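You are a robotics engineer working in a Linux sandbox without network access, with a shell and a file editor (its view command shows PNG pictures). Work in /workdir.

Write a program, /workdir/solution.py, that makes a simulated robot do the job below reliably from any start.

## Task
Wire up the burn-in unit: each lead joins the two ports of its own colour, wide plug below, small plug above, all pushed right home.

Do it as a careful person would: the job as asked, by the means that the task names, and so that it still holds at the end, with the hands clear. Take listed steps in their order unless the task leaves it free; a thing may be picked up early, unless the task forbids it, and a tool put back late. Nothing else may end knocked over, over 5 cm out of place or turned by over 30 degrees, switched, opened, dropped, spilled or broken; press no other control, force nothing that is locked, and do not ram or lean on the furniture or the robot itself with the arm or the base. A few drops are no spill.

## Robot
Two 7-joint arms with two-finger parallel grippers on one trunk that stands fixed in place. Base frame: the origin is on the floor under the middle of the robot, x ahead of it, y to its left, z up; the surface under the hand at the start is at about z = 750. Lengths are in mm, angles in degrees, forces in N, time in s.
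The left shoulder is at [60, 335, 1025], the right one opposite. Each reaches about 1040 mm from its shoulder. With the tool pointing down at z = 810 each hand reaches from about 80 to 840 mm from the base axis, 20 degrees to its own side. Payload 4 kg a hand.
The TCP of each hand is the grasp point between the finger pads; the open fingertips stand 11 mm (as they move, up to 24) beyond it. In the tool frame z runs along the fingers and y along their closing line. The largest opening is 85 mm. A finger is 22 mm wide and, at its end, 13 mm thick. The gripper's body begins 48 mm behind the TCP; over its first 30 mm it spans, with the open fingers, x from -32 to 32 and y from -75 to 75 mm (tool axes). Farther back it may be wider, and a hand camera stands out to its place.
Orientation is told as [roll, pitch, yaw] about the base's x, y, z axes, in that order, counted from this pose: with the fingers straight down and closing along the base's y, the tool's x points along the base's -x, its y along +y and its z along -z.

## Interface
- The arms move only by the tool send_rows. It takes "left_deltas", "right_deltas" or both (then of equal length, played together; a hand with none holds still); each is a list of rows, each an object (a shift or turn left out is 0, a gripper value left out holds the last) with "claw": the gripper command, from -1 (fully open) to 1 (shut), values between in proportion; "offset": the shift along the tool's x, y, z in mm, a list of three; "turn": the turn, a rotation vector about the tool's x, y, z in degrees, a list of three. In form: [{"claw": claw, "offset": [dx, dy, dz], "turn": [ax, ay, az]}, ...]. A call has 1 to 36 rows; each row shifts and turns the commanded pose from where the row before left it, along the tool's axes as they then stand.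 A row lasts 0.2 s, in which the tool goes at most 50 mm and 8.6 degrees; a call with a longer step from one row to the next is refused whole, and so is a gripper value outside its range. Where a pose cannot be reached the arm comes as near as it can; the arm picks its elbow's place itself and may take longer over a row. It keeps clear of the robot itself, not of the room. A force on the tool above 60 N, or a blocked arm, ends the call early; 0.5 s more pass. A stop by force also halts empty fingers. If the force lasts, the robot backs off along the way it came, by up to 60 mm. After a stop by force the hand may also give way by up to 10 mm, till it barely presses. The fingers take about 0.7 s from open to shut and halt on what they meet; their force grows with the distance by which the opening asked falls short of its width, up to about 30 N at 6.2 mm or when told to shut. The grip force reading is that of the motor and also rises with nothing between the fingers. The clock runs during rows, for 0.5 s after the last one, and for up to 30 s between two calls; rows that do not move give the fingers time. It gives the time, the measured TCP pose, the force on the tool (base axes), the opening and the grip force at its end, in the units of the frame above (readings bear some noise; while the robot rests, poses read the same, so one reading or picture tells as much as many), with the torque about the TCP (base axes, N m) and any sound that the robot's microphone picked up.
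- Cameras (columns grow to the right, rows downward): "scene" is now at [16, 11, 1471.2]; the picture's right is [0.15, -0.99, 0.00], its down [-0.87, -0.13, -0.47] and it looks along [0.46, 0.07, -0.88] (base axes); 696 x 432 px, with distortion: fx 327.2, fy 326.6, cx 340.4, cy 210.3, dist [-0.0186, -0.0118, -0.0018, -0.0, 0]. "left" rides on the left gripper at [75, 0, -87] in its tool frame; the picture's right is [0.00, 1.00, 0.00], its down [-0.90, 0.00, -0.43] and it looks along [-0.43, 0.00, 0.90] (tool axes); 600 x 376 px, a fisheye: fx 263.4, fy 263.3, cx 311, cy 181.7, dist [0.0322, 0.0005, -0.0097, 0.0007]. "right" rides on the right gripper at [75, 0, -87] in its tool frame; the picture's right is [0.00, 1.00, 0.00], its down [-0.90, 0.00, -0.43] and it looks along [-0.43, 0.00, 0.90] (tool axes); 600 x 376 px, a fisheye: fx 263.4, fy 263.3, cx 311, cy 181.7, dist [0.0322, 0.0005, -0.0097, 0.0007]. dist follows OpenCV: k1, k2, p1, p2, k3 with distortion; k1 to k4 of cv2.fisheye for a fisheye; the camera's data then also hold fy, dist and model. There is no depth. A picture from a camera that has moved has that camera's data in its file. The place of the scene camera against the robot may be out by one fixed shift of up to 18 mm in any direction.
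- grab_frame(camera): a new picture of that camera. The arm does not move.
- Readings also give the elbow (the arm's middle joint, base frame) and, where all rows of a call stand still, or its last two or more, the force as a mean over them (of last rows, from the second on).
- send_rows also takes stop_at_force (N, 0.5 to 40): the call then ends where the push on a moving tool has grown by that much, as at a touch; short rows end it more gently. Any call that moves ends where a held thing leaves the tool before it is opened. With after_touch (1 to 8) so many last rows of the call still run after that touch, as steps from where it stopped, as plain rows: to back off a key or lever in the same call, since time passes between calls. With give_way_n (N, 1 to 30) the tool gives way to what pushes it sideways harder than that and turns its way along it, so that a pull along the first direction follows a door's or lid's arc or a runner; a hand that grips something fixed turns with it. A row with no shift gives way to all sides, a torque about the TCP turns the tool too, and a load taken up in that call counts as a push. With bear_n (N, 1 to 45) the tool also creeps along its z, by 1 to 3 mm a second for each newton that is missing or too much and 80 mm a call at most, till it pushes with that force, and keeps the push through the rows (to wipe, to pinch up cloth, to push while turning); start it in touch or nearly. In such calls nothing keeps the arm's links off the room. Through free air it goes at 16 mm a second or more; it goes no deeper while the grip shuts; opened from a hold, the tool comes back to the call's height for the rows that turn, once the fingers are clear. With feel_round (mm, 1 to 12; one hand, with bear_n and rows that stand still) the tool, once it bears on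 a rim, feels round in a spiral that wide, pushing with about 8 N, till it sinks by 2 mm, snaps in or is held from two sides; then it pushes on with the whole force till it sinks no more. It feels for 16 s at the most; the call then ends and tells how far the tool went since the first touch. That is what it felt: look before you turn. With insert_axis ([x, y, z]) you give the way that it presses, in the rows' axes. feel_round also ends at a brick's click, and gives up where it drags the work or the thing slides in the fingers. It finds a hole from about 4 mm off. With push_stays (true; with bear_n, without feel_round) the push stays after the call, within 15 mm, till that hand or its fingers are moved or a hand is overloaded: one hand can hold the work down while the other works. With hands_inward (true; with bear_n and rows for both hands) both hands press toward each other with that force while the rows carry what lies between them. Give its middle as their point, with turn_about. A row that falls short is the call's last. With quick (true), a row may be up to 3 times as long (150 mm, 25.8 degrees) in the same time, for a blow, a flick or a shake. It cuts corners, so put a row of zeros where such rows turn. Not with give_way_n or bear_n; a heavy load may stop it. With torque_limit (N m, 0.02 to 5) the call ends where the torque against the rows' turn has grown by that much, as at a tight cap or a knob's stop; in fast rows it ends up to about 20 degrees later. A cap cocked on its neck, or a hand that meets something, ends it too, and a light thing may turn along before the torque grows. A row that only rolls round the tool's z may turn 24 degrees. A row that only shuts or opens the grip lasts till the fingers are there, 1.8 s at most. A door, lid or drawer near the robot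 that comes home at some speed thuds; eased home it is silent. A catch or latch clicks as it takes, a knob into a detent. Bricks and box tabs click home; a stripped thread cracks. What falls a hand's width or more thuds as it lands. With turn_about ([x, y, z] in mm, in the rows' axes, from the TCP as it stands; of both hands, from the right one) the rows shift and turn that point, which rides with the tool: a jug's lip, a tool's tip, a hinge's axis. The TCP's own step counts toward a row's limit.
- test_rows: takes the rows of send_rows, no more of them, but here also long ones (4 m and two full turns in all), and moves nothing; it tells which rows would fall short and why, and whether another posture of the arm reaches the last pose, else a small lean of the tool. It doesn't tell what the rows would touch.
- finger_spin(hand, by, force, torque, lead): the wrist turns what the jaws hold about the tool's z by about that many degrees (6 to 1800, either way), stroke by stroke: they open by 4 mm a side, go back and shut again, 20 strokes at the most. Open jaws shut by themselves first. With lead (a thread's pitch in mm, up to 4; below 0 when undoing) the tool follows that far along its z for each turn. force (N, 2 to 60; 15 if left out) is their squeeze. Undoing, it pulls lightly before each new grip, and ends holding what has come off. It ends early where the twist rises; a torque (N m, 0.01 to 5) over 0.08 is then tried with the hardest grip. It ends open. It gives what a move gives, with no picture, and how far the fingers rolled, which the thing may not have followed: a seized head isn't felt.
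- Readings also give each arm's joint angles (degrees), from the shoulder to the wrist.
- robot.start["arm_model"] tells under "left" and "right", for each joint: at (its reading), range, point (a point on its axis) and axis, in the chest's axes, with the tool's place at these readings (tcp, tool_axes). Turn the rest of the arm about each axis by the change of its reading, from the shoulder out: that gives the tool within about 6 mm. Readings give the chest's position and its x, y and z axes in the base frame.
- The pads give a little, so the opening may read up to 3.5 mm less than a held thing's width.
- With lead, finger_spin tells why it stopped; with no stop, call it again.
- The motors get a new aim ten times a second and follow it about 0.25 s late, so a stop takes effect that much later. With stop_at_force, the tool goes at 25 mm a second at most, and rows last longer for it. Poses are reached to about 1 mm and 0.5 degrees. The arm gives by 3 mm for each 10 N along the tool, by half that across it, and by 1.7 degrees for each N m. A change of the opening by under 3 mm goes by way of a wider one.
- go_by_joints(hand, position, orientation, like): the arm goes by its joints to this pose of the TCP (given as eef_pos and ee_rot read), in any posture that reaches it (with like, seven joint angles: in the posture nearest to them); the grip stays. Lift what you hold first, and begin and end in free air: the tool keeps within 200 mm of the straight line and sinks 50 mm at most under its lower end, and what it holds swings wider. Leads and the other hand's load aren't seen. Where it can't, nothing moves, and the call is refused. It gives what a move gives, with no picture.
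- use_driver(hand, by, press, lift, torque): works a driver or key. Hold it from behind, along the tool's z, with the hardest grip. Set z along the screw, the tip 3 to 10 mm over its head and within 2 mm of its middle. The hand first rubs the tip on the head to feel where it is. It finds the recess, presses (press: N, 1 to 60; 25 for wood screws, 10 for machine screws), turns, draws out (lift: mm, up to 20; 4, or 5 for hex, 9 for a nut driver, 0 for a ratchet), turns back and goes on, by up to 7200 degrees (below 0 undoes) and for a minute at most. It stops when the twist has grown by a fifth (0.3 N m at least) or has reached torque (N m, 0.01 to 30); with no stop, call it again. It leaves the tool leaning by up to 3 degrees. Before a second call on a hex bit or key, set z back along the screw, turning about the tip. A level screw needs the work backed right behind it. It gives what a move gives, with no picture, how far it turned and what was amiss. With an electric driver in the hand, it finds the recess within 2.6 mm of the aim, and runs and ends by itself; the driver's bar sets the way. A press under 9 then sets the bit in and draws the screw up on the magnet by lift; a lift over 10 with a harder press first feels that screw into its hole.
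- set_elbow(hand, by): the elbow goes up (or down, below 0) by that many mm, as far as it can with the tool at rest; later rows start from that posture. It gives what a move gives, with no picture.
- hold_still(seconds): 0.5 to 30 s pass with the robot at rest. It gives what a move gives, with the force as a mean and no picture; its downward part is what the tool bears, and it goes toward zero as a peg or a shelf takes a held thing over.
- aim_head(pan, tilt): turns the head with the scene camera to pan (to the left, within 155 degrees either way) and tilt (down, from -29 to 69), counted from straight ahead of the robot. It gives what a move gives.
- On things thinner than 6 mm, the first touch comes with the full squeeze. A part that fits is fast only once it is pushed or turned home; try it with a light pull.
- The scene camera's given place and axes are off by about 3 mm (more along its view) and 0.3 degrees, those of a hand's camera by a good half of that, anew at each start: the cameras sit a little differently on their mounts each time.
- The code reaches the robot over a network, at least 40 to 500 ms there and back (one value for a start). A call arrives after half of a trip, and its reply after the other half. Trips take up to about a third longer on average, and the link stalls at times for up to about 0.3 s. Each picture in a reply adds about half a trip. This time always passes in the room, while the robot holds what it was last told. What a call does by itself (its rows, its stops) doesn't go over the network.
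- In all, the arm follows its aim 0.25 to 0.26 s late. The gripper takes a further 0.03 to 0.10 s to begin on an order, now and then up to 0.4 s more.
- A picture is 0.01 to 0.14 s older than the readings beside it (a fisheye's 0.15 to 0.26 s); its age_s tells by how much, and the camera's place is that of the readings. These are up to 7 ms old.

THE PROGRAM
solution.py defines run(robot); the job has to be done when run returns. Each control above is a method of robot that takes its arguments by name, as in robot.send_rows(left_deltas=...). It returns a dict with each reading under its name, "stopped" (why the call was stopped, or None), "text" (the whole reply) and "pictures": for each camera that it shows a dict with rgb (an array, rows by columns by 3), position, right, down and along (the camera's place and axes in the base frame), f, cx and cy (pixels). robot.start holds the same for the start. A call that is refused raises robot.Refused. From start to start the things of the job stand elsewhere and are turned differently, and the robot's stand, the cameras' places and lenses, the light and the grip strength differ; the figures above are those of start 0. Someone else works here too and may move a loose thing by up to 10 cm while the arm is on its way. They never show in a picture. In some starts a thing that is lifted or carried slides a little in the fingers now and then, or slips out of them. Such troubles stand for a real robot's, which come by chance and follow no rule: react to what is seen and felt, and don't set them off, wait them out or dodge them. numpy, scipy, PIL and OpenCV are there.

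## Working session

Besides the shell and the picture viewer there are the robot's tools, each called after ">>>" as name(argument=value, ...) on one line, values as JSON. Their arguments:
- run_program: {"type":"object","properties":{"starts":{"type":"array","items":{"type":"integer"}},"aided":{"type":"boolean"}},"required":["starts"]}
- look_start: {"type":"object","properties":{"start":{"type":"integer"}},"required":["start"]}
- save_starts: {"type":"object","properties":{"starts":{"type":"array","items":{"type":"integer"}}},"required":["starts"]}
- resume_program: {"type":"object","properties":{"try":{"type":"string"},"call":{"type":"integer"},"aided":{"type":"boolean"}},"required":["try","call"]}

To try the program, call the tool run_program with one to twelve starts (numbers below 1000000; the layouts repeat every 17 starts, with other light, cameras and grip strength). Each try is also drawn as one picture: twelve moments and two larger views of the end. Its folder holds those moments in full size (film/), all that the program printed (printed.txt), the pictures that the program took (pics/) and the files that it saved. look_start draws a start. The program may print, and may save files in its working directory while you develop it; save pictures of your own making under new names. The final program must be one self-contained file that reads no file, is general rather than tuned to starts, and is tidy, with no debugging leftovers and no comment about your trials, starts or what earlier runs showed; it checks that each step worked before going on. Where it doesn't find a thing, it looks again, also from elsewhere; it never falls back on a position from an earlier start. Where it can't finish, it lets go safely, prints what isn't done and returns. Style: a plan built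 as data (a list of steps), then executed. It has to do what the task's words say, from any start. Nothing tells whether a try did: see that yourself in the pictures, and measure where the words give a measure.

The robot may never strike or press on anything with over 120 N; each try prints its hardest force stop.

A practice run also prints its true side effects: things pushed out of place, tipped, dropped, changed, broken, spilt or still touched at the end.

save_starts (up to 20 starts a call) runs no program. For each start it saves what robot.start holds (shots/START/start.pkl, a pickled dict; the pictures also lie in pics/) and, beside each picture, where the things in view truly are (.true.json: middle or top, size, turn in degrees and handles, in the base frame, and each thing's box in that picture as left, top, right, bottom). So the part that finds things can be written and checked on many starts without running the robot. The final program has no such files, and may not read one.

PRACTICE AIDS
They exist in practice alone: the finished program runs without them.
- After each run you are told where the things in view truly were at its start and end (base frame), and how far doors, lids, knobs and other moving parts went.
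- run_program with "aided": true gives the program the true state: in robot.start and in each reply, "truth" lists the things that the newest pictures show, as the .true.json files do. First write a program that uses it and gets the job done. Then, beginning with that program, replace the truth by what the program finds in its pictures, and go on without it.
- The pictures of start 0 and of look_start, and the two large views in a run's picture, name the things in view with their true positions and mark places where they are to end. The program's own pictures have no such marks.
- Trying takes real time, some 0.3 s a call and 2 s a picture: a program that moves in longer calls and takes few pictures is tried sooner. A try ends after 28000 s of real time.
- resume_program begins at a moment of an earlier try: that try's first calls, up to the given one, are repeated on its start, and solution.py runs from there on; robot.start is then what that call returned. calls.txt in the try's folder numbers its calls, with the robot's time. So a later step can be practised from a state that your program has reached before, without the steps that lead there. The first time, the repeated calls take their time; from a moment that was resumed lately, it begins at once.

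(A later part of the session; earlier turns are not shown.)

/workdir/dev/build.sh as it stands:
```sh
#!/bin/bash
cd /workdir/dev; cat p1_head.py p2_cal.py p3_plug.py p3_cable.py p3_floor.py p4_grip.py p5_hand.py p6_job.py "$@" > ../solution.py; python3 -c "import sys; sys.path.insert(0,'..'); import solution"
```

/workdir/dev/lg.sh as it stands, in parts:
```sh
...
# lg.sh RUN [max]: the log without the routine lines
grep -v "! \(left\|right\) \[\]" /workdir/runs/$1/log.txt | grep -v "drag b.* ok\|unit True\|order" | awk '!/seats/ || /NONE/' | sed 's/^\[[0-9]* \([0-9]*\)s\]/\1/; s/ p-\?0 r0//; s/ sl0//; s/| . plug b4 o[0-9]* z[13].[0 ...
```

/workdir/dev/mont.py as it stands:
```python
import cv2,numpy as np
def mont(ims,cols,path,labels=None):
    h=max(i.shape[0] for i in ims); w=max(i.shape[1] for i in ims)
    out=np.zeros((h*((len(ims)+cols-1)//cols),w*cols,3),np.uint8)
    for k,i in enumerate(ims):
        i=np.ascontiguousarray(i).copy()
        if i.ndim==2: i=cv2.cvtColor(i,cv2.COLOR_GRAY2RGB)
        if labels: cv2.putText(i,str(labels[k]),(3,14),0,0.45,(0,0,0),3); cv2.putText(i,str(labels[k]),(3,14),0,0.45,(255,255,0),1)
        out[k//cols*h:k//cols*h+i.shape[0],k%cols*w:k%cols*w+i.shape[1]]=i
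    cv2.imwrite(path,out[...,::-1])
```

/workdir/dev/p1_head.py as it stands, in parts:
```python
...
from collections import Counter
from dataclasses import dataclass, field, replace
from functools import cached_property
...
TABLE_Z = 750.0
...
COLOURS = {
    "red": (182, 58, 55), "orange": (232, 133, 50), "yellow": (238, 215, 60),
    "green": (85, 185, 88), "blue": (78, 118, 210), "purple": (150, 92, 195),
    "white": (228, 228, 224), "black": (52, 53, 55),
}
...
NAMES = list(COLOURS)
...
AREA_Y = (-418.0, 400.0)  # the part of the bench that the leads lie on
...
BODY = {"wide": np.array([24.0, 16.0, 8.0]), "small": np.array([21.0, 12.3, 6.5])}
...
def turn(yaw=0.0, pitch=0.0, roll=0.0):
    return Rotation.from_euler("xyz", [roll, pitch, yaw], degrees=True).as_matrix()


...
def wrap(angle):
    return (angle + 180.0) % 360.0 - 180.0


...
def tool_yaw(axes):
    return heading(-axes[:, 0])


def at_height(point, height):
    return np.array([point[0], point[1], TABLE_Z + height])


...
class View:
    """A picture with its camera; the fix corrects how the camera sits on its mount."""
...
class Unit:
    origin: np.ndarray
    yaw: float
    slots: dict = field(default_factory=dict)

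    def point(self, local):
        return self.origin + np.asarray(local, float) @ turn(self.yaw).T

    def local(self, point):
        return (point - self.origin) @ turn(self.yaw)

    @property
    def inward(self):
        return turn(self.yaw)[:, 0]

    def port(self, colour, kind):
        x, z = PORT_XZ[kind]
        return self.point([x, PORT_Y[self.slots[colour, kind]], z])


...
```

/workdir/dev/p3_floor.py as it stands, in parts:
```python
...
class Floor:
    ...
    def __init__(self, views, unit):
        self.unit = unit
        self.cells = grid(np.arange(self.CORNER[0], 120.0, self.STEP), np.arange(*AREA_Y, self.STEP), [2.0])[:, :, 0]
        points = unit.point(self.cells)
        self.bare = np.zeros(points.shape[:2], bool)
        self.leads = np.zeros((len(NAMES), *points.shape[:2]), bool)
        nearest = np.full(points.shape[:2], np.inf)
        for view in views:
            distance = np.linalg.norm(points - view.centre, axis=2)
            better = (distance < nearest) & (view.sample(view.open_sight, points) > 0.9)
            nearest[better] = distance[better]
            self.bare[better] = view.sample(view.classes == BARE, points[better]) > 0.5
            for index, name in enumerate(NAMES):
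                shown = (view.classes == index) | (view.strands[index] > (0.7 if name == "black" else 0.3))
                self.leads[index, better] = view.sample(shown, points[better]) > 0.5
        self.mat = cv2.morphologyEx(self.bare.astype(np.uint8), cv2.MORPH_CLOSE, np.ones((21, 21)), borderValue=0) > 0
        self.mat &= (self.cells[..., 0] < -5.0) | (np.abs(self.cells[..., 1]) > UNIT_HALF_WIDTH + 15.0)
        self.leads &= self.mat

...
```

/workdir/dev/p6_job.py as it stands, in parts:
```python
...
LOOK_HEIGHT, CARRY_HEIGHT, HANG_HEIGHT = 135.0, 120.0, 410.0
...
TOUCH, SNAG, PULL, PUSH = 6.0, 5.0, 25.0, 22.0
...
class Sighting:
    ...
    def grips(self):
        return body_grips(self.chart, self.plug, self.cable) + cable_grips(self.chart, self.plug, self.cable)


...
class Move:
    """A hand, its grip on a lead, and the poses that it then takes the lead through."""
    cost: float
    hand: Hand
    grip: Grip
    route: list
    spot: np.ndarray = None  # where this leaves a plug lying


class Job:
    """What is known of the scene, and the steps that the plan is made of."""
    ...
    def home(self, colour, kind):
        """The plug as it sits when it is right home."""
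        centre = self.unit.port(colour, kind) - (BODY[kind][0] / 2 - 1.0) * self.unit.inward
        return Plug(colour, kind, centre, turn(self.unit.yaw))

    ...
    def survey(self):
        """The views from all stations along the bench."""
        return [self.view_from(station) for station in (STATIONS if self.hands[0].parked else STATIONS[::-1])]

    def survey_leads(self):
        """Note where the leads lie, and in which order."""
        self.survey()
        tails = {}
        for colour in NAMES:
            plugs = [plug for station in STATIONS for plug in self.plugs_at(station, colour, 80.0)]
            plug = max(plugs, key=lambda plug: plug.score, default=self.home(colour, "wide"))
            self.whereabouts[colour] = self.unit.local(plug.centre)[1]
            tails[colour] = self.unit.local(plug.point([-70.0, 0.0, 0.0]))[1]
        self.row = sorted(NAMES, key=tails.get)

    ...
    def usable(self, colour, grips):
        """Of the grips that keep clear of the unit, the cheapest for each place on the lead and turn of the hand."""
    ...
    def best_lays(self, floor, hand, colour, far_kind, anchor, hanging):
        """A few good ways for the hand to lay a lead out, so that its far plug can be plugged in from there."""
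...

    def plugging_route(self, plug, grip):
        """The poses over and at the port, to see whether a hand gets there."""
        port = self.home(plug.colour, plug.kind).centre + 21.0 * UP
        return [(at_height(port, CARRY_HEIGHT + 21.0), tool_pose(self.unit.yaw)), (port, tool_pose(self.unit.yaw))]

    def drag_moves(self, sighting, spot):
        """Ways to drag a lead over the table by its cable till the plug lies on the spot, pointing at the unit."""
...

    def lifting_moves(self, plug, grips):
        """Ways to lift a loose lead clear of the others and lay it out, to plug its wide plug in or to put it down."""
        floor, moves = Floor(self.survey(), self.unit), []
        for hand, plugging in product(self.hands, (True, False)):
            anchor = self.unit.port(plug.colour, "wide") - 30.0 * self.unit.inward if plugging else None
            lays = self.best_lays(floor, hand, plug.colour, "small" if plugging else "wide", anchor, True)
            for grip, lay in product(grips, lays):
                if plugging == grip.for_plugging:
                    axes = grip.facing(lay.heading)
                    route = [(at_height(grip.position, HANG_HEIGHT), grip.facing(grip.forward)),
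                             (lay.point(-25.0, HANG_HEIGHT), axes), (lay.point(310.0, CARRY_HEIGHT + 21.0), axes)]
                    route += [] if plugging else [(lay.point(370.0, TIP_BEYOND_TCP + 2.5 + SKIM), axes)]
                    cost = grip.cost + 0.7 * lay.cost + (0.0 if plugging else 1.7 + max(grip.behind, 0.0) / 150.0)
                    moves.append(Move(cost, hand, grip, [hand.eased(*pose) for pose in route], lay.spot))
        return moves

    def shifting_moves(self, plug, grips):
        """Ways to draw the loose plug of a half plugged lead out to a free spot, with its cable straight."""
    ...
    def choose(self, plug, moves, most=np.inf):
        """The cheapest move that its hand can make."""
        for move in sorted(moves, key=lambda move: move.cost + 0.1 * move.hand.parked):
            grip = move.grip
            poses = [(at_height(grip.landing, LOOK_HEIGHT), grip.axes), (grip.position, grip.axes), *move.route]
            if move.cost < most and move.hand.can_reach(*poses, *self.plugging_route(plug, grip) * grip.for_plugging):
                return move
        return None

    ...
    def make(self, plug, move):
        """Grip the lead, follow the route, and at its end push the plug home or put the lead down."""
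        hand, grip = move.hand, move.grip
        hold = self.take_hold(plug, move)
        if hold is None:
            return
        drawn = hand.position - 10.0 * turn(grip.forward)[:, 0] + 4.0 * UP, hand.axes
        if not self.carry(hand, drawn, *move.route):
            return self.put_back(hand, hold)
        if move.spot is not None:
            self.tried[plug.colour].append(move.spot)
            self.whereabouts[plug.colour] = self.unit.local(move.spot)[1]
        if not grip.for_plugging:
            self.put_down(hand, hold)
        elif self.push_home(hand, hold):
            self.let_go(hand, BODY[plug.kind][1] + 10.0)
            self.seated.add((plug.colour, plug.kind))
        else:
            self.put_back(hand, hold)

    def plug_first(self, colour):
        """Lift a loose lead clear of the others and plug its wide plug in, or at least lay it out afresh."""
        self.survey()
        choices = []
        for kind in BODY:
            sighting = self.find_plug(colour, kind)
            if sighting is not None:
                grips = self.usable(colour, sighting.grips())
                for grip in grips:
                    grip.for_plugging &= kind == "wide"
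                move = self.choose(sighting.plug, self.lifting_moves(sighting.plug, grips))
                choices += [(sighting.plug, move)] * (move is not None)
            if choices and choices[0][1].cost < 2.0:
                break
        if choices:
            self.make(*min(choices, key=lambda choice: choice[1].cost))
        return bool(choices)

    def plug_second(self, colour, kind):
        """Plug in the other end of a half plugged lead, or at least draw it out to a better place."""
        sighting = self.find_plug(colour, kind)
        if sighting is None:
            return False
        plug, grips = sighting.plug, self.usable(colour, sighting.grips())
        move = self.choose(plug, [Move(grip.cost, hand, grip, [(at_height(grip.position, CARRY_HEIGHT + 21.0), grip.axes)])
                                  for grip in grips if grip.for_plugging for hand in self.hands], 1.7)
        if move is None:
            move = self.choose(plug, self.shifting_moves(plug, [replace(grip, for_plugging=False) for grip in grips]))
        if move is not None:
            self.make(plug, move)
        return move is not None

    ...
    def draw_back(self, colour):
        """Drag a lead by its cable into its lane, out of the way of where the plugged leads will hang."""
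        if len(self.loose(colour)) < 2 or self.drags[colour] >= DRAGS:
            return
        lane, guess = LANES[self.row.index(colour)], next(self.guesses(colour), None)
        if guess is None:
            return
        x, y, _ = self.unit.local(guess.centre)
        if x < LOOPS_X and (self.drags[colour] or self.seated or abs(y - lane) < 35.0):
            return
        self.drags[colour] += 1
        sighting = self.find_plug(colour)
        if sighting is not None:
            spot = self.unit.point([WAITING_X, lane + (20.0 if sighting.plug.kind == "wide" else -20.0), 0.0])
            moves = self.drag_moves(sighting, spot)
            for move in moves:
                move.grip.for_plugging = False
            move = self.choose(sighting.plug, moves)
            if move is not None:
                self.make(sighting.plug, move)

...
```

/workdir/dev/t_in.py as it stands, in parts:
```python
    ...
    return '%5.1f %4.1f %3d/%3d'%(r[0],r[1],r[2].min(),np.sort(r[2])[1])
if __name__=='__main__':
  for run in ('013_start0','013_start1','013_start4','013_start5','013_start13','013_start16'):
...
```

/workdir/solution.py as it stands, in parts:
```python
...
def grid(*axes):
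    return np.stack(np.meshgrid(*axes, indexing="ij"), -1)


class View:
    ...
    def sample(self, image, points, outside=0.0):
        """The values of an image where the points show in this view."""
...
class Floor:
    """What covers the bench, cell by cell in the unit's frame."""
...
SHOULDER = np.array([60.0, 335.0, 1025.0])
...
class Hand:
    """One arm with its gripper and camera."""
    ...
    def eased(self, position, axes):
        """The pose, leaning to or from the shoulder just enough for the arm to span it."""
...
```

```bash
cd /workdir/dev; python3 - <<'EOF'
s=open('p6_job.py').read()
s=s.replace('''    spot: np.ndarray = None  # where this leaves a plug lying
''','''    spot: np.ndarray = None  # where this leaves a plug lying
    plugs_in: bool = False  # whether the plug then goes on to its port
''')
s=s.replace('''    def lifting_moves(self, plug, grips):''','''    def lifting_moves(self, plug, grips):''')
s=s.replace('''        for hand, plugging in product(self.hands, (True, False)):
''','''        for hand, plugging in product(self.hands, {False, plug.kind == "wide"}):
''')
s=s.replace('''                if plugging == grip.for_plugging:
''','''                if grip.for_plugging or not plugging:
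''')
s=s.replace('''[hand.eased(*pose) for pose in route], lay.spot))
        return moves

    def shifting''','''[hand.eased(*pose) for pose in route], lay.spot, plugging))
        return moves

    def shifting''')
s=s.replace("*self.plugging_route(plug, grip) * grip.for_plugging)","*self.plugging_route(plug) * move.plugs_in)")
s=s.replace("def plugging_route(self, plug, grip):","def plugging_route(self, plug):")
s=s.replace('''        if not grip.for_plugging:
            self.put_down''','''        if not move.plugs_in:
            self.put_down''')
s=s.replace('''                grips = self.usable(colour, sighting.grips())
                for grip in grips:
                    grip.for_plugging &= kind == "wide"
                move = self.choose(sighting.plug, self.lifting_moves(sighting.plug, grips))
''','''                move = self.choose(sighting.plug, self.lifting_moves(sighting.plug, self.usable(colour, sighting.grips())))
''')
s=s.replace('''        move = self.choose(plug, [Move(grip.cost, hand, grip, [(at_height(grip.position, CARRY_HEIGHT + 21.0), grip.axes)])
                                  for grip in grips if grip.for_plugging for hand in self.hands], 1.7)
        if move is None:
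            move = self.choose(plug, self.shifting_moves(plug, [replace(grip, for_plugging=False) for grip in grips]))
''','''        direct = [Move(grip.cost, hand, grip, [(at_height(grip.position, CARRY_HEIGHT + 21.0), grip.axes)], plugs_in=True)
                  for grip in grips if grip.for_plugging for hand in self.hands]
        move = self.choose(plug, direct, 1.7) or self.choose(plug, self.shifting_moves(plug, grips))
''')
s=s.replace('''            moves = self.drag_moves(sighting, spot)
            for move in moves:
                move.grip.for_plugging = False
            move = self.choose(sighting.plug, moves)
''','''            move = self.choose(sighting.plug, self.drag_moves(sighting, spot))
''')
s=s.replace('''        floor, moves = Floor(self.survey(), self.unit), []
        for hand, plugging''','''        floor, moves = self.floor, []
        for hand, plugging''')
s=s.replace('''        floor, moves = Floor(self.survey(), self.unit), []
        anchor =''','''        floor, moves = self.floor, []
        anchor =''')
s=s.replace('''    def survey_leads(self):''','''    @property
    def floor(self):
        return Floor(self.survey(), self.unit)

    def survey_leads(self):''')
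open('p6_job.py','w').write(s)
s=open('p1_head.py').read()
s=s.replace("dataclass, field, replace","dataclass, field")
open('p1_head.py','w').write(s)
EOF
cat > p9_debug.py <<'EOF'


# ---- development logging (not part of the final program)
import time as _time, pickle as _pickle
_S = dict(clock=0.0, calls=0, n=0)
_M = None
def _f(v): return "(" + ",".join("%.1f" % x for x in np.ravel(v)) + ")"
def _i(v): return "(" + ",".join("%.0f" % x for x in np.ravel(v)) + ")"
def _log(*a):
    with open("log.txt", "a") as f: print("[%d %.0fs]" % (_S["calls"], _S["clock"]), *a, file=f)
def _wrap(cls, name, after):
    inner = getattr(cls, name)
    def outer(*a, **k):
        r = inner(*a, **k); after(r, *a, **k); return r
    setattr(cls, name, outer)
def _noted(r, self, reply, target=None):
    _S["clock"] = reply["clock"]; _S["reply"] = reply
    h = [l for l in reply["text"].splitlines() if l.startswith("heard")]
    _M.write("%d %.0f %s %s ypr %s miss %s F %s w %.1f %s %s\n" % (_S["calls"], _S["clock"], self.name[0], _f(self.position), _f(reply[self.name + "_ee_rot"][::-1]), _f(self.position - target[0]) if target else "-", _f(self.force), self.width, (reply["stopped"] or "")[:60], " ".join(h))); _M.flush()
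    st = reply["stopped"] or ""
    if (h and h != ["heard: snap"]) or (st and (np.linalg.norm(self.force) > 32 or "grown" not in st and not h)): _log("    !", self.name[0], h, st[st.find(":") + 1:][:60], _i(_S["job"].unit.local(self.position)) if "job" in _S else "", _i(self.force))
_wrap(Hand, "note", _noted)
def _pl(job, p): return "%s %s %s y%.0f p%.0f r%.0f" % (p.colour[:3], p.kind[0], _i(job.unit.local(p.centre)), p.yaw, p.pitch, p.roll) + (" sc%.2f" % p.score if p.score < 0.65 else "")
_wrap(Job, "survey_unit", lambda r, j: (_S.update(job=j), _log("unit", r, _f(j.unit.origin), "%.2f" % j.unit.yaw, "".join(c[0] for k in BODY for c in sorted(NAMES, key=lambda c: j.unit.slots.get((c, k), 0))))))
_wrap(Job, "order_leads", lambda r, j: _log("order", r, "row", j.row))
def _looked(r, j, hand, place, offsets):
    if len(offsets) < 3:
        for k, v in enumerate(r): _pickle.dump((v.picture, hand.fix, j.unit.origin, j.unit.yaw), open("%s%04d_%d.pkl" % ("ck" if len(offsets) == 2 else "sv", _S["calls"], k), "wb")); v.file = _S["calls"]
_wrap(Job, "look", _looked)
def _surveyed(r, j):
    t = " ".join(str(v.file) for v in r)
    if t != _S.get("t"): open("surveys.txt", "a").write("%.0f %s\n" % (_S["clock"], t))
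    _S["t"] = t
_wrap(Job, "survey", _surveyed)
def _examined(r, j, hand, guess, offsets):
    _S["n"] += 1
    _pickle.dump(dict(views=[(v.picture, hand.fix) for v in r[0]], colour=guess.colour, point=guess.centre, unit=(j.unit.origin, j.unit.yaw, j.unit.slots), seated=set(j.seated), plugs=[vars(p) for p in r[1]]), open("ex%02d.pkl" % _S["n"], "wb"))
    if not r[1]: _log("ex%d" % _S["n"], guess.colour, _i(j.unit.local(guess.centre)), "nothing")
_wrap(Job, "examine", _examined)
def _found(r, j, c, k=None):
    if r: r.plug.ex = _S["n"]
    else: _log("NOT FOUND", c, k)
_wrap(Job, "find_plug", _found)
def _tag(name):
    def tagged(r, *a):
        for m in r: m.what = name
    return tagged
for _n, _t in (("drag_moves", "drag"), ("lifting_moves", "LIFT"), ("shifting_moves", "SHIFT")): _wrap(Job, _n, _tag(_t))
def _mv(j, p, m):
    g = m.grip; w = getattr(m, "what", "plug"); w = "lay" if w == "LIFT" and m.plugs_in else w
    t = "%s %s b%.0f" % (m.hand.name[0], w, g.behind)
    sl = (g.landing - g.position) @ turn(p.yaw)[:, 0]
    t += (" sl%.0f" % sl if abs(sl) > 1 else "") + (" z%.0f" % (g.position[2] - 774) if g.position[2] > 776 else "") + " c%.1f" % g.cost
    if m.spot is not None and w != "drag": t += " >%s h%.0f C%.1f" % (_i(j.unit.local(m.spot)[:2]), wrap(tool_yaw(m.route[-1][1]) - tool_yaw(g.axes) + g.forward), m.cost)
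    return t
_wrap(Job, "choose", lambda r, j, p, ms, most=None: r is None and _log("ex%d" % _S["n"], _pl(j, p), "NO MOVE", len(ms), most or ""))
def _picked(r, j, p, m):
    _log("ex%d" % getattr(p, "ex", 0), _pl(j, p), "|", _mv(j, p, m), "ok" if r else "FAIL", "w%.1f" % _S.get("w", -1)); _S.pop("w", 0)
_wrap(Job, "take_hold", _picked)
_wrap(Job, "carry", lambda r, j, h, *p, **k: r or _log("    SNAG", _i(j.unit.local(h.position)), _i(h.force), "w%.1f" % h.width))
_wrap(Job, "unplug", lambda r, j, c, k: _log("    UNPLUG", c, k, "done" if (c, k) not in j.seated else "FAILED", "w%.1f" % _S.get("w", -1)))
_wrap(Hand, "set_opening", lambda r, h, o: o == 0 and _S.update(w=h.width))
def _sent(r, h, rows, target=None, **o):
    if "feel_round" in o or o.get("stop_at_force") == PUSH and "snap" not in h.sounds:
        _log("    push" if "stop_at_force" in o else "    FEEL", _f(h.position - (target[0] - 34 * np.array([1, 0, 0]))) if target else _f(h.position), h.sounds, "w %.1f" % h.width, _i(h.force), "" if h.stopped else "unstopped")
_wrap(Hand, "send", _sent)
_wrap(Job, "push_home", lambda r, j, h, p: r or _log("    PUSH FAILED w %.1f" % h.width))
_wrap(Job, "press_again", lambda r, j, h, p, o: _log("    PRESS AGAIN", p.colour, p.kind, o))
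_seat = measure_seat
def measure_seat(views, home):
    r = _seat(views, home); _S.setdefault("seats", []).append("%s-%s%s" % (home.colour[:3], home.kind[0], "NONE" if r is None else _f(r)))
    if len(_S["seats"]) == 4: _log("seats", *_S.pop("seats"))
    return r
_move = Hand.move
def _filmed(self, *poses, **k):
    """A head picture at the top of a lift."""
    high = [i for i, p in enumerate(poses) if p[0][2] > TABLE_Z + 380]
    if FILM and len(high) == 2 and len(poses) > high[1] + 1:
        if not _move(self, *poses[:high[1] + 1], **k): return False
        cv2.imwrite("hang%04d.png" % _S["calls"], self.robot.grab_frame(camera="scene")["pictures"]["scene"]["rgb"][..., ::-1])
        poses = poses[high[1] + 1:]
    return _move(self, *poses, **k)
Hand.move = _filmed
FILM = True
_run = run
class _Counting:
    def __init__(self, robot): self._r = robot
    def __getattr__(self, n):
        v = getattr(self._r, n)
        if n in ("start", "Refused"): return v
        def call(**k):
            _S["calls"] += 1
            return v(**k)
        return call
def run(robot):
    global _M; _M = open('moves.txt', 'w')
    _run(_Counting(robot))
EOF
./build.sh p9_debug.py; cat > t_fl.py <<'EOF'
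import sys,glob,pickle,time; sys.path.insert(0,'.'); sys.path.insert(0,'dev')
import numpy as np, cv2
from solution import *
from mont import mont
class R:
    start=None
class H(Hand):
    def __init__(s,name): s.name=name; s.side=1. if name=='left' else -1.; s.shoulder=SHOULDER*[1,s.side,1]
SL={}
for i,c in enumerate("white red black yellow orange blue purple green".split()): SL[c,'wide']=i
for i,c in enumerate("red yellow white black blue green orange purple".split()): SL[c,'small']=i
def load(files):
    V=[]
    for f in files:
        p,fix,o,yaw=pickle.load(open(f,'rb')); V.append(View(p,fix))
    return V,Unit(o,yaw,SL)
def draw(V,U,colour):
    t=time.time(); F=Floor(V,U); t1=time.time()
    room=F.room(colour,F.cells[...,:2])
    im=np.zeros(room.shape+(3,),np.uint8); im[...,1]=(room.clip(0,60)*2+50*(room>0))
    for i,c in enumerate(NAMES): im[F.leads[i]]=COLOURS[c]
    im=cv2.resize(im[::-1,::-1],None,fx=1.5,fy=1.5,interpolation=cv2.INTER_NEAREST)
    def px(p):
        l=U.local(p); return (int((AREA_Y[1]-l[1])*0.75),int((120-l[0])*0.75))
    j=Job.__new__(Job); j.unit=U; j.hands=[H('left'),H('right')]; j.tried={c:[] for c in NAMES}
    for hand,col in zip(j.hands,((255,255,255),(255,120,255))):
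        L=j.best_lays(F,hand,colour,'small',U.port(colour,'wide')-30*U.inward,True)
        for l in L[:2]:
            cv2.line(im,px(l.point(0,0)),px(l.point(310,0)),col,1); cv2.circle(im,px(l.spot),5,col,1); cv2.putText(im,'%.1f'%l.cost,px(l.spot),0,0.4,col,1)
    print('floor %.1fs lays %.1fs'%(t1-t,time.time()-t1))
    return im
if __name__=='__main__':
    ims=[]
    for r,c in (('019_start38','green'),('019_start34','green'),('019_start39','purple'),('019_start41','orange')):
        F=sorted(glob.glob(f'runs/{r}/sv*.pkl'))[-5:]
        ims.append(draw(*load(F),c))
    mont(ims,2,'v/b.png')
EOF
cd ..; python3 dev/t_fl.py
```

```text
floor 6.1s lays 0.1s
floor 4.1s lays 0.1s
floor 2.8s lays 0.1s
floor 2.8s lays 0.1s
```

View /workdir/v/b.png

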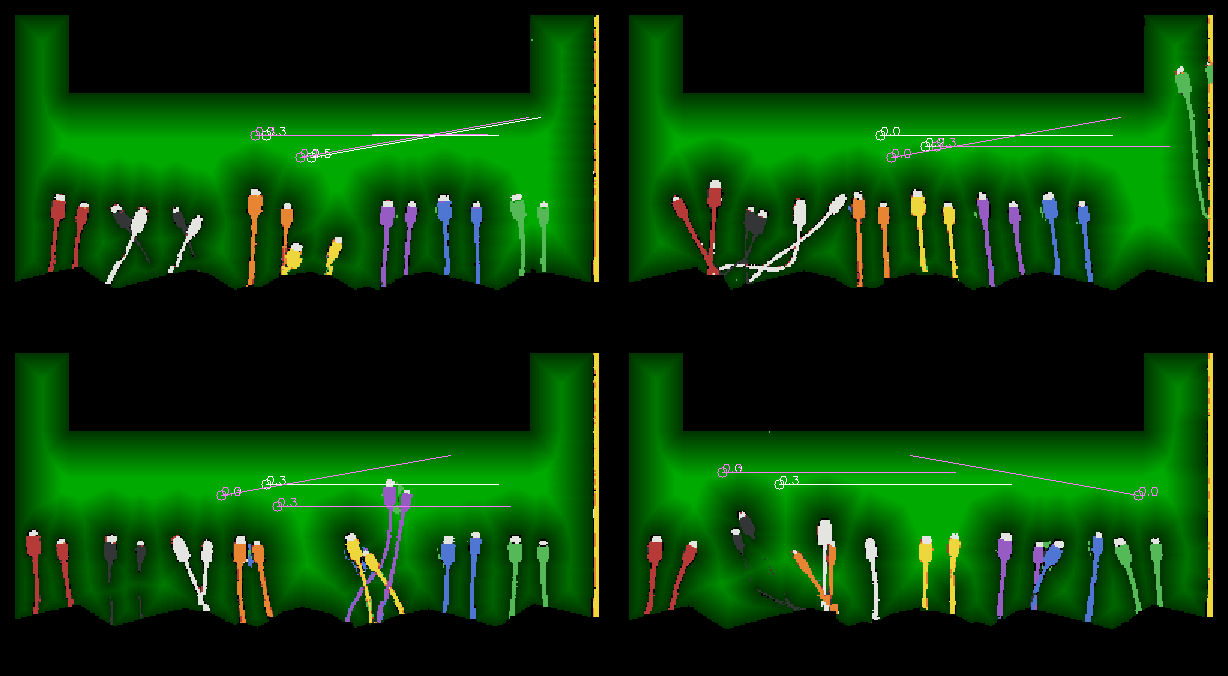

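```bash
cd /workdir/dev; sed -i 's/(0.7 if name == "black" else 0.3)/(0.5 if name == "black" else 0.3)/' p3_floor.py; python3 - <<'EOF'
s=open('p9_debug.py').read()
s=s.replace('''            _S["calls"] += 1
''','''            _S["calls"] += 1
            if _S["clock"] > LIMIT: raise _Enough
''')
s=s.replace('''    _run(_Counting(robot))''','''    try: _run(_Counting(robot))
    except _Enough: print("time limit; seated", len(_S["job"].seated))
class _Enough(Exception): pass
LIMIT = 1150''')
open('p9_debug.py','w').write(s)
EOF
./build.sh p9_debug.py
```

```text
(no output)
```

>>> run_program(starts=[51,52,55,56,58,59])

```text
start 51: the program ran to its end; ended at 1151 s after 486 calls; force stops 0; side effects: none; picture: runs/020_start51/film.png
truly, at the start (base frame, mm): red test lead middle [240.0, 340.0, 752.0]; red wide plug middle [352.0, 356.0, 754.0], turned -92.0 degrees; red small plug middle [351.0, 316.0, 753.0], turned -92.0 degrees; black test lead middle [336.0, 344.0, 754.0]; black wide plug middle [447.0, 325.0, 754.0], turned -113.0 degrees; black small plug middle [431.0, 288.0, 753.0], turned -113.0 degrees; white test lead middle [331.0, 195.0, 752.0]; white wide plug middle [435.0, 229.0, 754.0], turned -75.0 degrees; white small plug middle [446.0, 190.0, 753.0], turned -75.0 degrees; orange test lead middle [284.0, 146.0, 752.0]; orange wide plug middle [395.0, 168.0, 754.0], turned -89.0 degrees; orange small plug middle [396.0, 128.0, 753.0], turned -89.0 degrees; yellow test lead middle [296.0, 58.0, 752.0]; yellow wide plug middle [404.0, 94.0, 754.0], turned -82.0 degrees; yellow small plug middle [410.0, 54.0, 753.0], turned -82.0 degrees; purple test lead middle [256.0, -46.0, 752.0]
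truly, at the end (base frame, mm): red test lead middle [220.0, 371.0, 751.0]; red wide plug middle [329.0, 421.0, 754.0], turned -89.0 degrees; red small plug middle [329.0, 314.0, 753.0], turned -99.0 degrees; black test lead middle [227.0, 323.0, 753.0]; black wide plug middle [314.0, 376.0, 754.0], turned -77.0 degrees; black small plug middle [351.0, 324.0, 754.0], turned -91.0 degrees; white test lead middle [212.0, 239.0, 750.0]; white wide plug middle [318.0, 246.0, 754.0], turned -91.0 degrees; white small plug middle [327.0, 203.0, 753.0], turned -93.0 degrees; orange test lead middle [433.0, -16.0, 799.0]; orange wide plug middle [483.0, 55.0, 782.0], turned -90.0 degrees; orange small plug middle [538.0, -85.0, 842.0], turned -90.0 degrees; yellow test lead middle [221.0, 58.0, 751.0]; yellow wide plug middle [337.0, 83.0, 754.0], turned -85.0 degrees; yellow small plug middle [326.0, 45.0, 753.0], turned -84.0 degrees; purple test lead middle [422.0, -112.0, 792.0]
time limit; seated 6

start 52: the program ran to its end; ended at 1152 s after 456 calls; force stops 0; side effects: none; picture: runs/020_start52/film.png
truly, at the start (base frame, mm): red test lead middle [343.0, 346.0, 752.0]; red wide plug middle [456.0, 354.0, 754.0], turned -96.0 degrees; red small plug middle [452.0, 314.0, 753.0], turned -96.0 degrees; black test lead middle [348.0, 247.0, 752.0]; black wide plug middle [461.0, 236.0, 754.0], turned -106.0 degrees; black small plug middle [450.0, 197.0, 753.0], turned -106.0 degrees; white test lead middle [336.0, 134.0, 752.0]; white wide plug middle [450.0, 131.0, 754.0], turned -101.0 degrees; white small plug middle [442.0, 92.0, 753.0], turned -101.0 degrees; orange test lead middle [334.0, 36.0, 752.0]; orange wide plug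 middle [447.0, 52.0, 754.0], turned -92.0 degrees; orange small plug middle [445.0, 12.0, 753.0], turned -92.0 degrees; yellow test lead middle [327.0, -56.0, 753.0]; yellow wide plug middle [437.0, -40.0, 754.0], turned -89.0 degrees; yellow small plug middle [439.0, -76.0, 753.0], turned -94.0 degrees; purple test lead middle [346.0, -109.0, 753.0]
truly, at the end (base frame, mm): red test lead middle [270.0, 315.0, 751.0]; red wide plug middle [373.0, 346.0, 754.0], turned -82.0 degrees; red small plug middle [387.0, 314.0, 753.0], turned -83.0 degrees; black test lead middle [265.0, 226.0, 751.0]; black wide plug middle [373.0, 246.0, 754.0], turned -90.0 degrees; black small plug middle [380.0, 209.0, 753.0], turned -91.0 degrees; white test lead middle [266.0, 132.0, 751.0]; white wide plug middle [374.0, 142.0, 754.0], turned -97.0 degrees; white small plug middle [380.0, 105.0, 753.0], turned -95.0 degrees; orange test lead middle [432.0, 48.0, 765.0]; orange wide plug middle [532.0, -45.0, 782.0], turned -90.0 degrees; orange small plug middle [448.0, 189.0, 756.0], turned -154.0 degrees; yellow test lead middle [270.0, -49.0, 751.0]; yellow wide plug middle [387.0, -41.0, 754.0], turned -92.0 degrees; yellow small plug middle [376.0, -68.0, 753.0], turned -92.0 degrees; purple test lead middle [489.0, -204.0, 797.0]
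time limit; seated 5

start 55: the program ran to its end; ended at 1152 s after 503 calls; force stops 0; side effects: burn blue c is still touched; picture: runs/020_start55/film.png
truly, at the start (base frame, mm): red test lead middle [455.0, 218.0, 752.0]; red wide plug middle [559.0, 263.0, 754.0], turned -77.0 degrees; red small plug middle [568.0, 224.0, 753.0], turned -77.0 degrees; black test lead middle [401.0, 92.0, 752.0]; black wide plug middle [497.0, 153.0, 754.0], turned -68.0 degrees; black small plug middle [512.0, 116.0, 753.0], turned -68.0 degrees; white test lead middle [479.0, 112.0, 755.0]; white wide plug middle [590.0, 99.0, 754.0], turned -107.0 degrees; white small plug middle [579.0, 61.0, 753.0], turned -107.0 degrees; orange test lead middle [436.0, -56.0, 753.0]; orange wide plug middle [535.0, 5.0, 754.0], turned -66.0 degrees; orange small plug middle [543.0, -31.0, 753.0], turned -69.0 degrees; yellow test lead middle [464.0, -111.0, 753.0]; yellow wide plug middle [575.0, -96.0, 754.0], turned -89.0 degrees; yellow small plug middle [575.0, -136.0, 753.0], turned -92.0 degrees; purple test lead middle [431.0, -221.0, 752.0]
truly, at the end (base frame, mm): red test lead middle [371.0, 260.0, 751.0]; red wide plug middle [487.0, 260.0, 754.0], turned -96.0 degrees; red small plug middle [475.0, 228.0, 753.0], turned -99.0 degrees; black test lead middle [300.0, 142.0, 715.0]; black wide plug middle [363.0, 117.0, 754.0], turned -134.0 degrees; black small plug middle [409.0, 159.0, 754.0], turned -70.0 degrees; white test lead middle [375.0, 87.0, 753.0]; white wide plug middle [477.0, 118.0, 754.0], turned -82.0 degrees; white small plug middle [492.0, 76.0, 753.0], turned -91.0 degrees; orange test lead middle [564.0, -186.0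, 787.0]; orange wide plug middle [633.0, -95.0, 782.0], turned -90.0 degrees; orange small plug middle [688.0, -235.0, 842.0], turned -90.0 degrees; yellow test lead middle [345.0, -31.0, 748.0]; yellow wide plug middle [472.0, -27.0, 754.0], turned -98.0 degrees; yellow small plug middle [424.0, -107.0, 753.0], turned -110.0 degrees; purple test lead middle [576.0, -256.0, 789.0]
time limit; seated 7

start 56: the program ran to its end; ended at 1155 s after 570 calls; force stops 0; side effects: none; picture: runs/020_start56/film.png
truly, at the start (base frame, mm): red test lead middle [392.0, 367.0, 752.0]; red wide plug middle [505.0, 373.0, 754.0], turned -97.0 degrees; red small plug middle [500.0, 333.0, 753.0], turned -97.0 degrees; black test lead middle [334.0, 287.0, 752.0]; black wide plug middle [447.0, 281.0, 754.0], turned -103.0 degrees; black small plug middle [438.0, 242.0, 753.0], turned -103.0 degrees; white test lead middle [326.0, 170.0, 753.0]; white wide plug middle [423.0, 218.0, 754.0], turned 125.0 degrees; white small plug middle [436.0, 158.0, 755.0], turned 79.0 degrees; orange test lead middle [379.0, 125.0, 752.0]; orange wide plug middle [491.0, 144.0, 754.0], turned -90.0 degrees; orange small plug middle [489.0, 104.0, 753.0], turned -90.0 degrees; yellow test lead middle [367.0, -21.0, 754.0]; yellow wide plug middle [476.0, 9.0, 754.0], turned -90.0 degrees; yellow small plug middle [480.0, -34.0, 754.0], turned -83.0 degrees; purple test lead middle [397.0, -25.0, 753.0]
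truly, at the end (base frame, mm): red test lead middle [259.0, 363.0, 750.0]; red wide plug middle [368.0, 384.0, 754.0], turned -90.0 degrees; red small plug middle [374.0, 348.0, 753.0], turned -90.0 degrees; black test lead middle [259.0, 275.0, 750.0]; black wide plug middle [368.0, 293.0, 754.0], turned -93.0 degrees; black small plug middle [374.0, 254.0, 753.0], turned -92.0 degrees; white test lead middle [273.0, 161.0, 752.0]; white wide plug middle [381.0, 200.0, 754.0], turned 113.0 degrees; white small plug middle [377.0, 167.0, 755.0], turned 86.0 degrees; orange test lead middle [472.0, -95.0, 781.0]; orange wide plug middle [533.0, 5.0, 782.0], turned -90.0 degrees; orange small plug middle [588.0, -135.0, 841.0], turned -90.0 degrees; yellow test lead middle [283.0, -102.0, 752.0]; yellow wide plug middle [364.0, -23.0, 754.0], turned -62.0 degrees; yellow small plug middle [399.0, -76.0, 753.0], turned -65.0 degrees; purple test lead middle [489.0, -136.0, 786.0]
time limit; seated 6

start 58: the program ran to its end; ended at 1155 s after 567 calls; force stops 0; side effects: burn blue c is still touched; burn white lead is still touched; picture: runs/020_start58/film.png
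truly, at the start (base frame, mm): red test lead middle [259.0, 408.0, 752.0]; red wide plug middle [362.0, 362.0, 754.0], turned -124.0 degrees; red small plug middle [340.0, 329.0, 753.0], turned -124.0 degrees; black test lead middle [288.0, 206.0, 753.0]; black wide plug middle [381.0, 275.0, 754.0], turned -62.0 degrees; black small plug middle [394.0, 237.0, 753.0], turned -63.0 degrees; white test lead middle [247.0, 138.0, 752.0]; white wide plug middle [355.0, 158.0, 754.0], turned -94.0 degrees; white small plug middle [361.0, 119.0, 753.0], turned -91.0 degrees; orange test lead middle [337.0, 141.0, 754.0]; orange wide plug middle [448.0, 143.0, 754.0], turned -100.0 degrees; orange small plug middle [442.0, 103.0, 753.0], turned -100.0 degrees; yellow test lead middle [303.0, 42.0, 752.0]; yellow wide plug middle [410.0, 5.0, 754.0], turned -119.0 degrees; yellow small plug middle [391.0, -30.0, 753.0], turned -119.0 degrees; purple test lead middle [280.0, -146.0, 753.0]
truly, at the end (base frame, mm): red test lead middle [215.0, 358.0, 751.0]; red wide plug middle [320.0, 380.0, 754.0], turned -95.0 degrees; red small plug middle [333.0, 331.0, 753.0], turned -97.0 degrees; black test lead middle [244.0, 226.0, 753.0]; black wide plug middle [346.0, 271.0, 754.0], turned -70.0 degrees; black small plug middle [345.0, 250.0, 754.0], turned -93.0 degrees; white test lead middle [209.0, 172.0, 751.0]; white wide plug middle [318.0, 161.0, 754.0], turned -112.0 degrees; white small plug middle [314.0, 121.0, 753.0], turned -107.0 degrees; orange test lead middle [416.0, -80.0, 782.0]; orange wide plug middle [483.0, 5.0, 782.0], turned -90.0 degrees; orange small plug middle [538.0, -135.0, 842.0], turned -90.0 degrees; yellow test lead middle [219.0,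 4.0, 751.0]; yellow wide plug middle [328.0, 22.0, 754.0], turned -91.0 degrees; yellow small plug middle [334.0, -15.0, 753.0], turned -92.0 degrees; purple test lead middle [457.0, -168.0, 790.0]
time limit; seated 7

start 59: the program ran to its end; ended at 1154 s after 590 calls; force stops 0; side effects: none; picture: runs/020_start59/film.png
truly, at the start (base frame, mm): red test lead middle [325.0, 275.0, 753.0]; red wide plug middle [426.0, 334.0, 754.0], turned -66.0 degrees; red small plug middle [431.0, 295.0, 753.0], turned -68.0 degrees; black test lead middle [294.0, 235.0, 753.0]; black wide plug middle [406.0, 236.0, 754.0], turned -96.0 degrees; black small plug middle [403.0, 198.0, 753.0], turned -99.0 degrees; white test lead middle [296.0, 57.0, 753.0]; white wide plug middle [382.0, 127.0, 754.0], turned -61.0 degrees; white small plug middle [404.0, 97.0, 753.0], turned -63.0 degrees; orange test lead middle [320.0, 19.0, 752.0]; orange wide plug middle [427.0, 49.0, 754.0], turned -80.0 degrees; orange small plug middle [434.0, 11.0, 753.0], turned -84.0 degrees; yellow test lead middle [307.0, -83.0, 752.0]; yellow wide plug middle [402.0, -34.0, 754.0], turned -60.0 degrees; yellow small plug middle [422.0, -68.0, 753.0], turned -60.0 degrees; purple test lead middle [265.0, -136.0, 752.0]
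truly, at the end (base frame, mm): red test lead middle [222.0, 311.0, 752.0]; red wide plug middle [341.0, 320.0, 754.0], turned -92.0 degrees; red small plug middle [324.0, 295.0, 753.0], turned -86.0 degrees; black test lead middle [232.0, 257.0, 752.0]; black wide plug middle [352.0, 254.0, 754.0], turned -106.0 degrees; black small plug middle [327.0, 207.0, 753.0], turned -93.0 degrees; white test lead middle [228.0, 133.0, 751.0]; white wide plug middle [347.0, 125.0, 754.0], turned -100.0 degrees; white small plug middle [328.0, 106.0, 753.0], turned -91.0 degrees; orange test lead middle [415.0, -128.0, 786.0]; orange wide plug middle [483.0, -45.0, 782.0], turned -90.0 degrees; orange small plug middle [538.0, -185.0, 842.0], turned -90.0 degrees; yellow test lead middle [224.0, -39.0, 751.0]; yellow wide plug middle [330.0, -31.0, 754.0], turned -81.0 degrees; yellow small plug middle [336.0, -76.0, 753.0], turned -89.0 degrees; purple test lead middle [425.0, -206.0, 788.0]
time limit; seated 7
```

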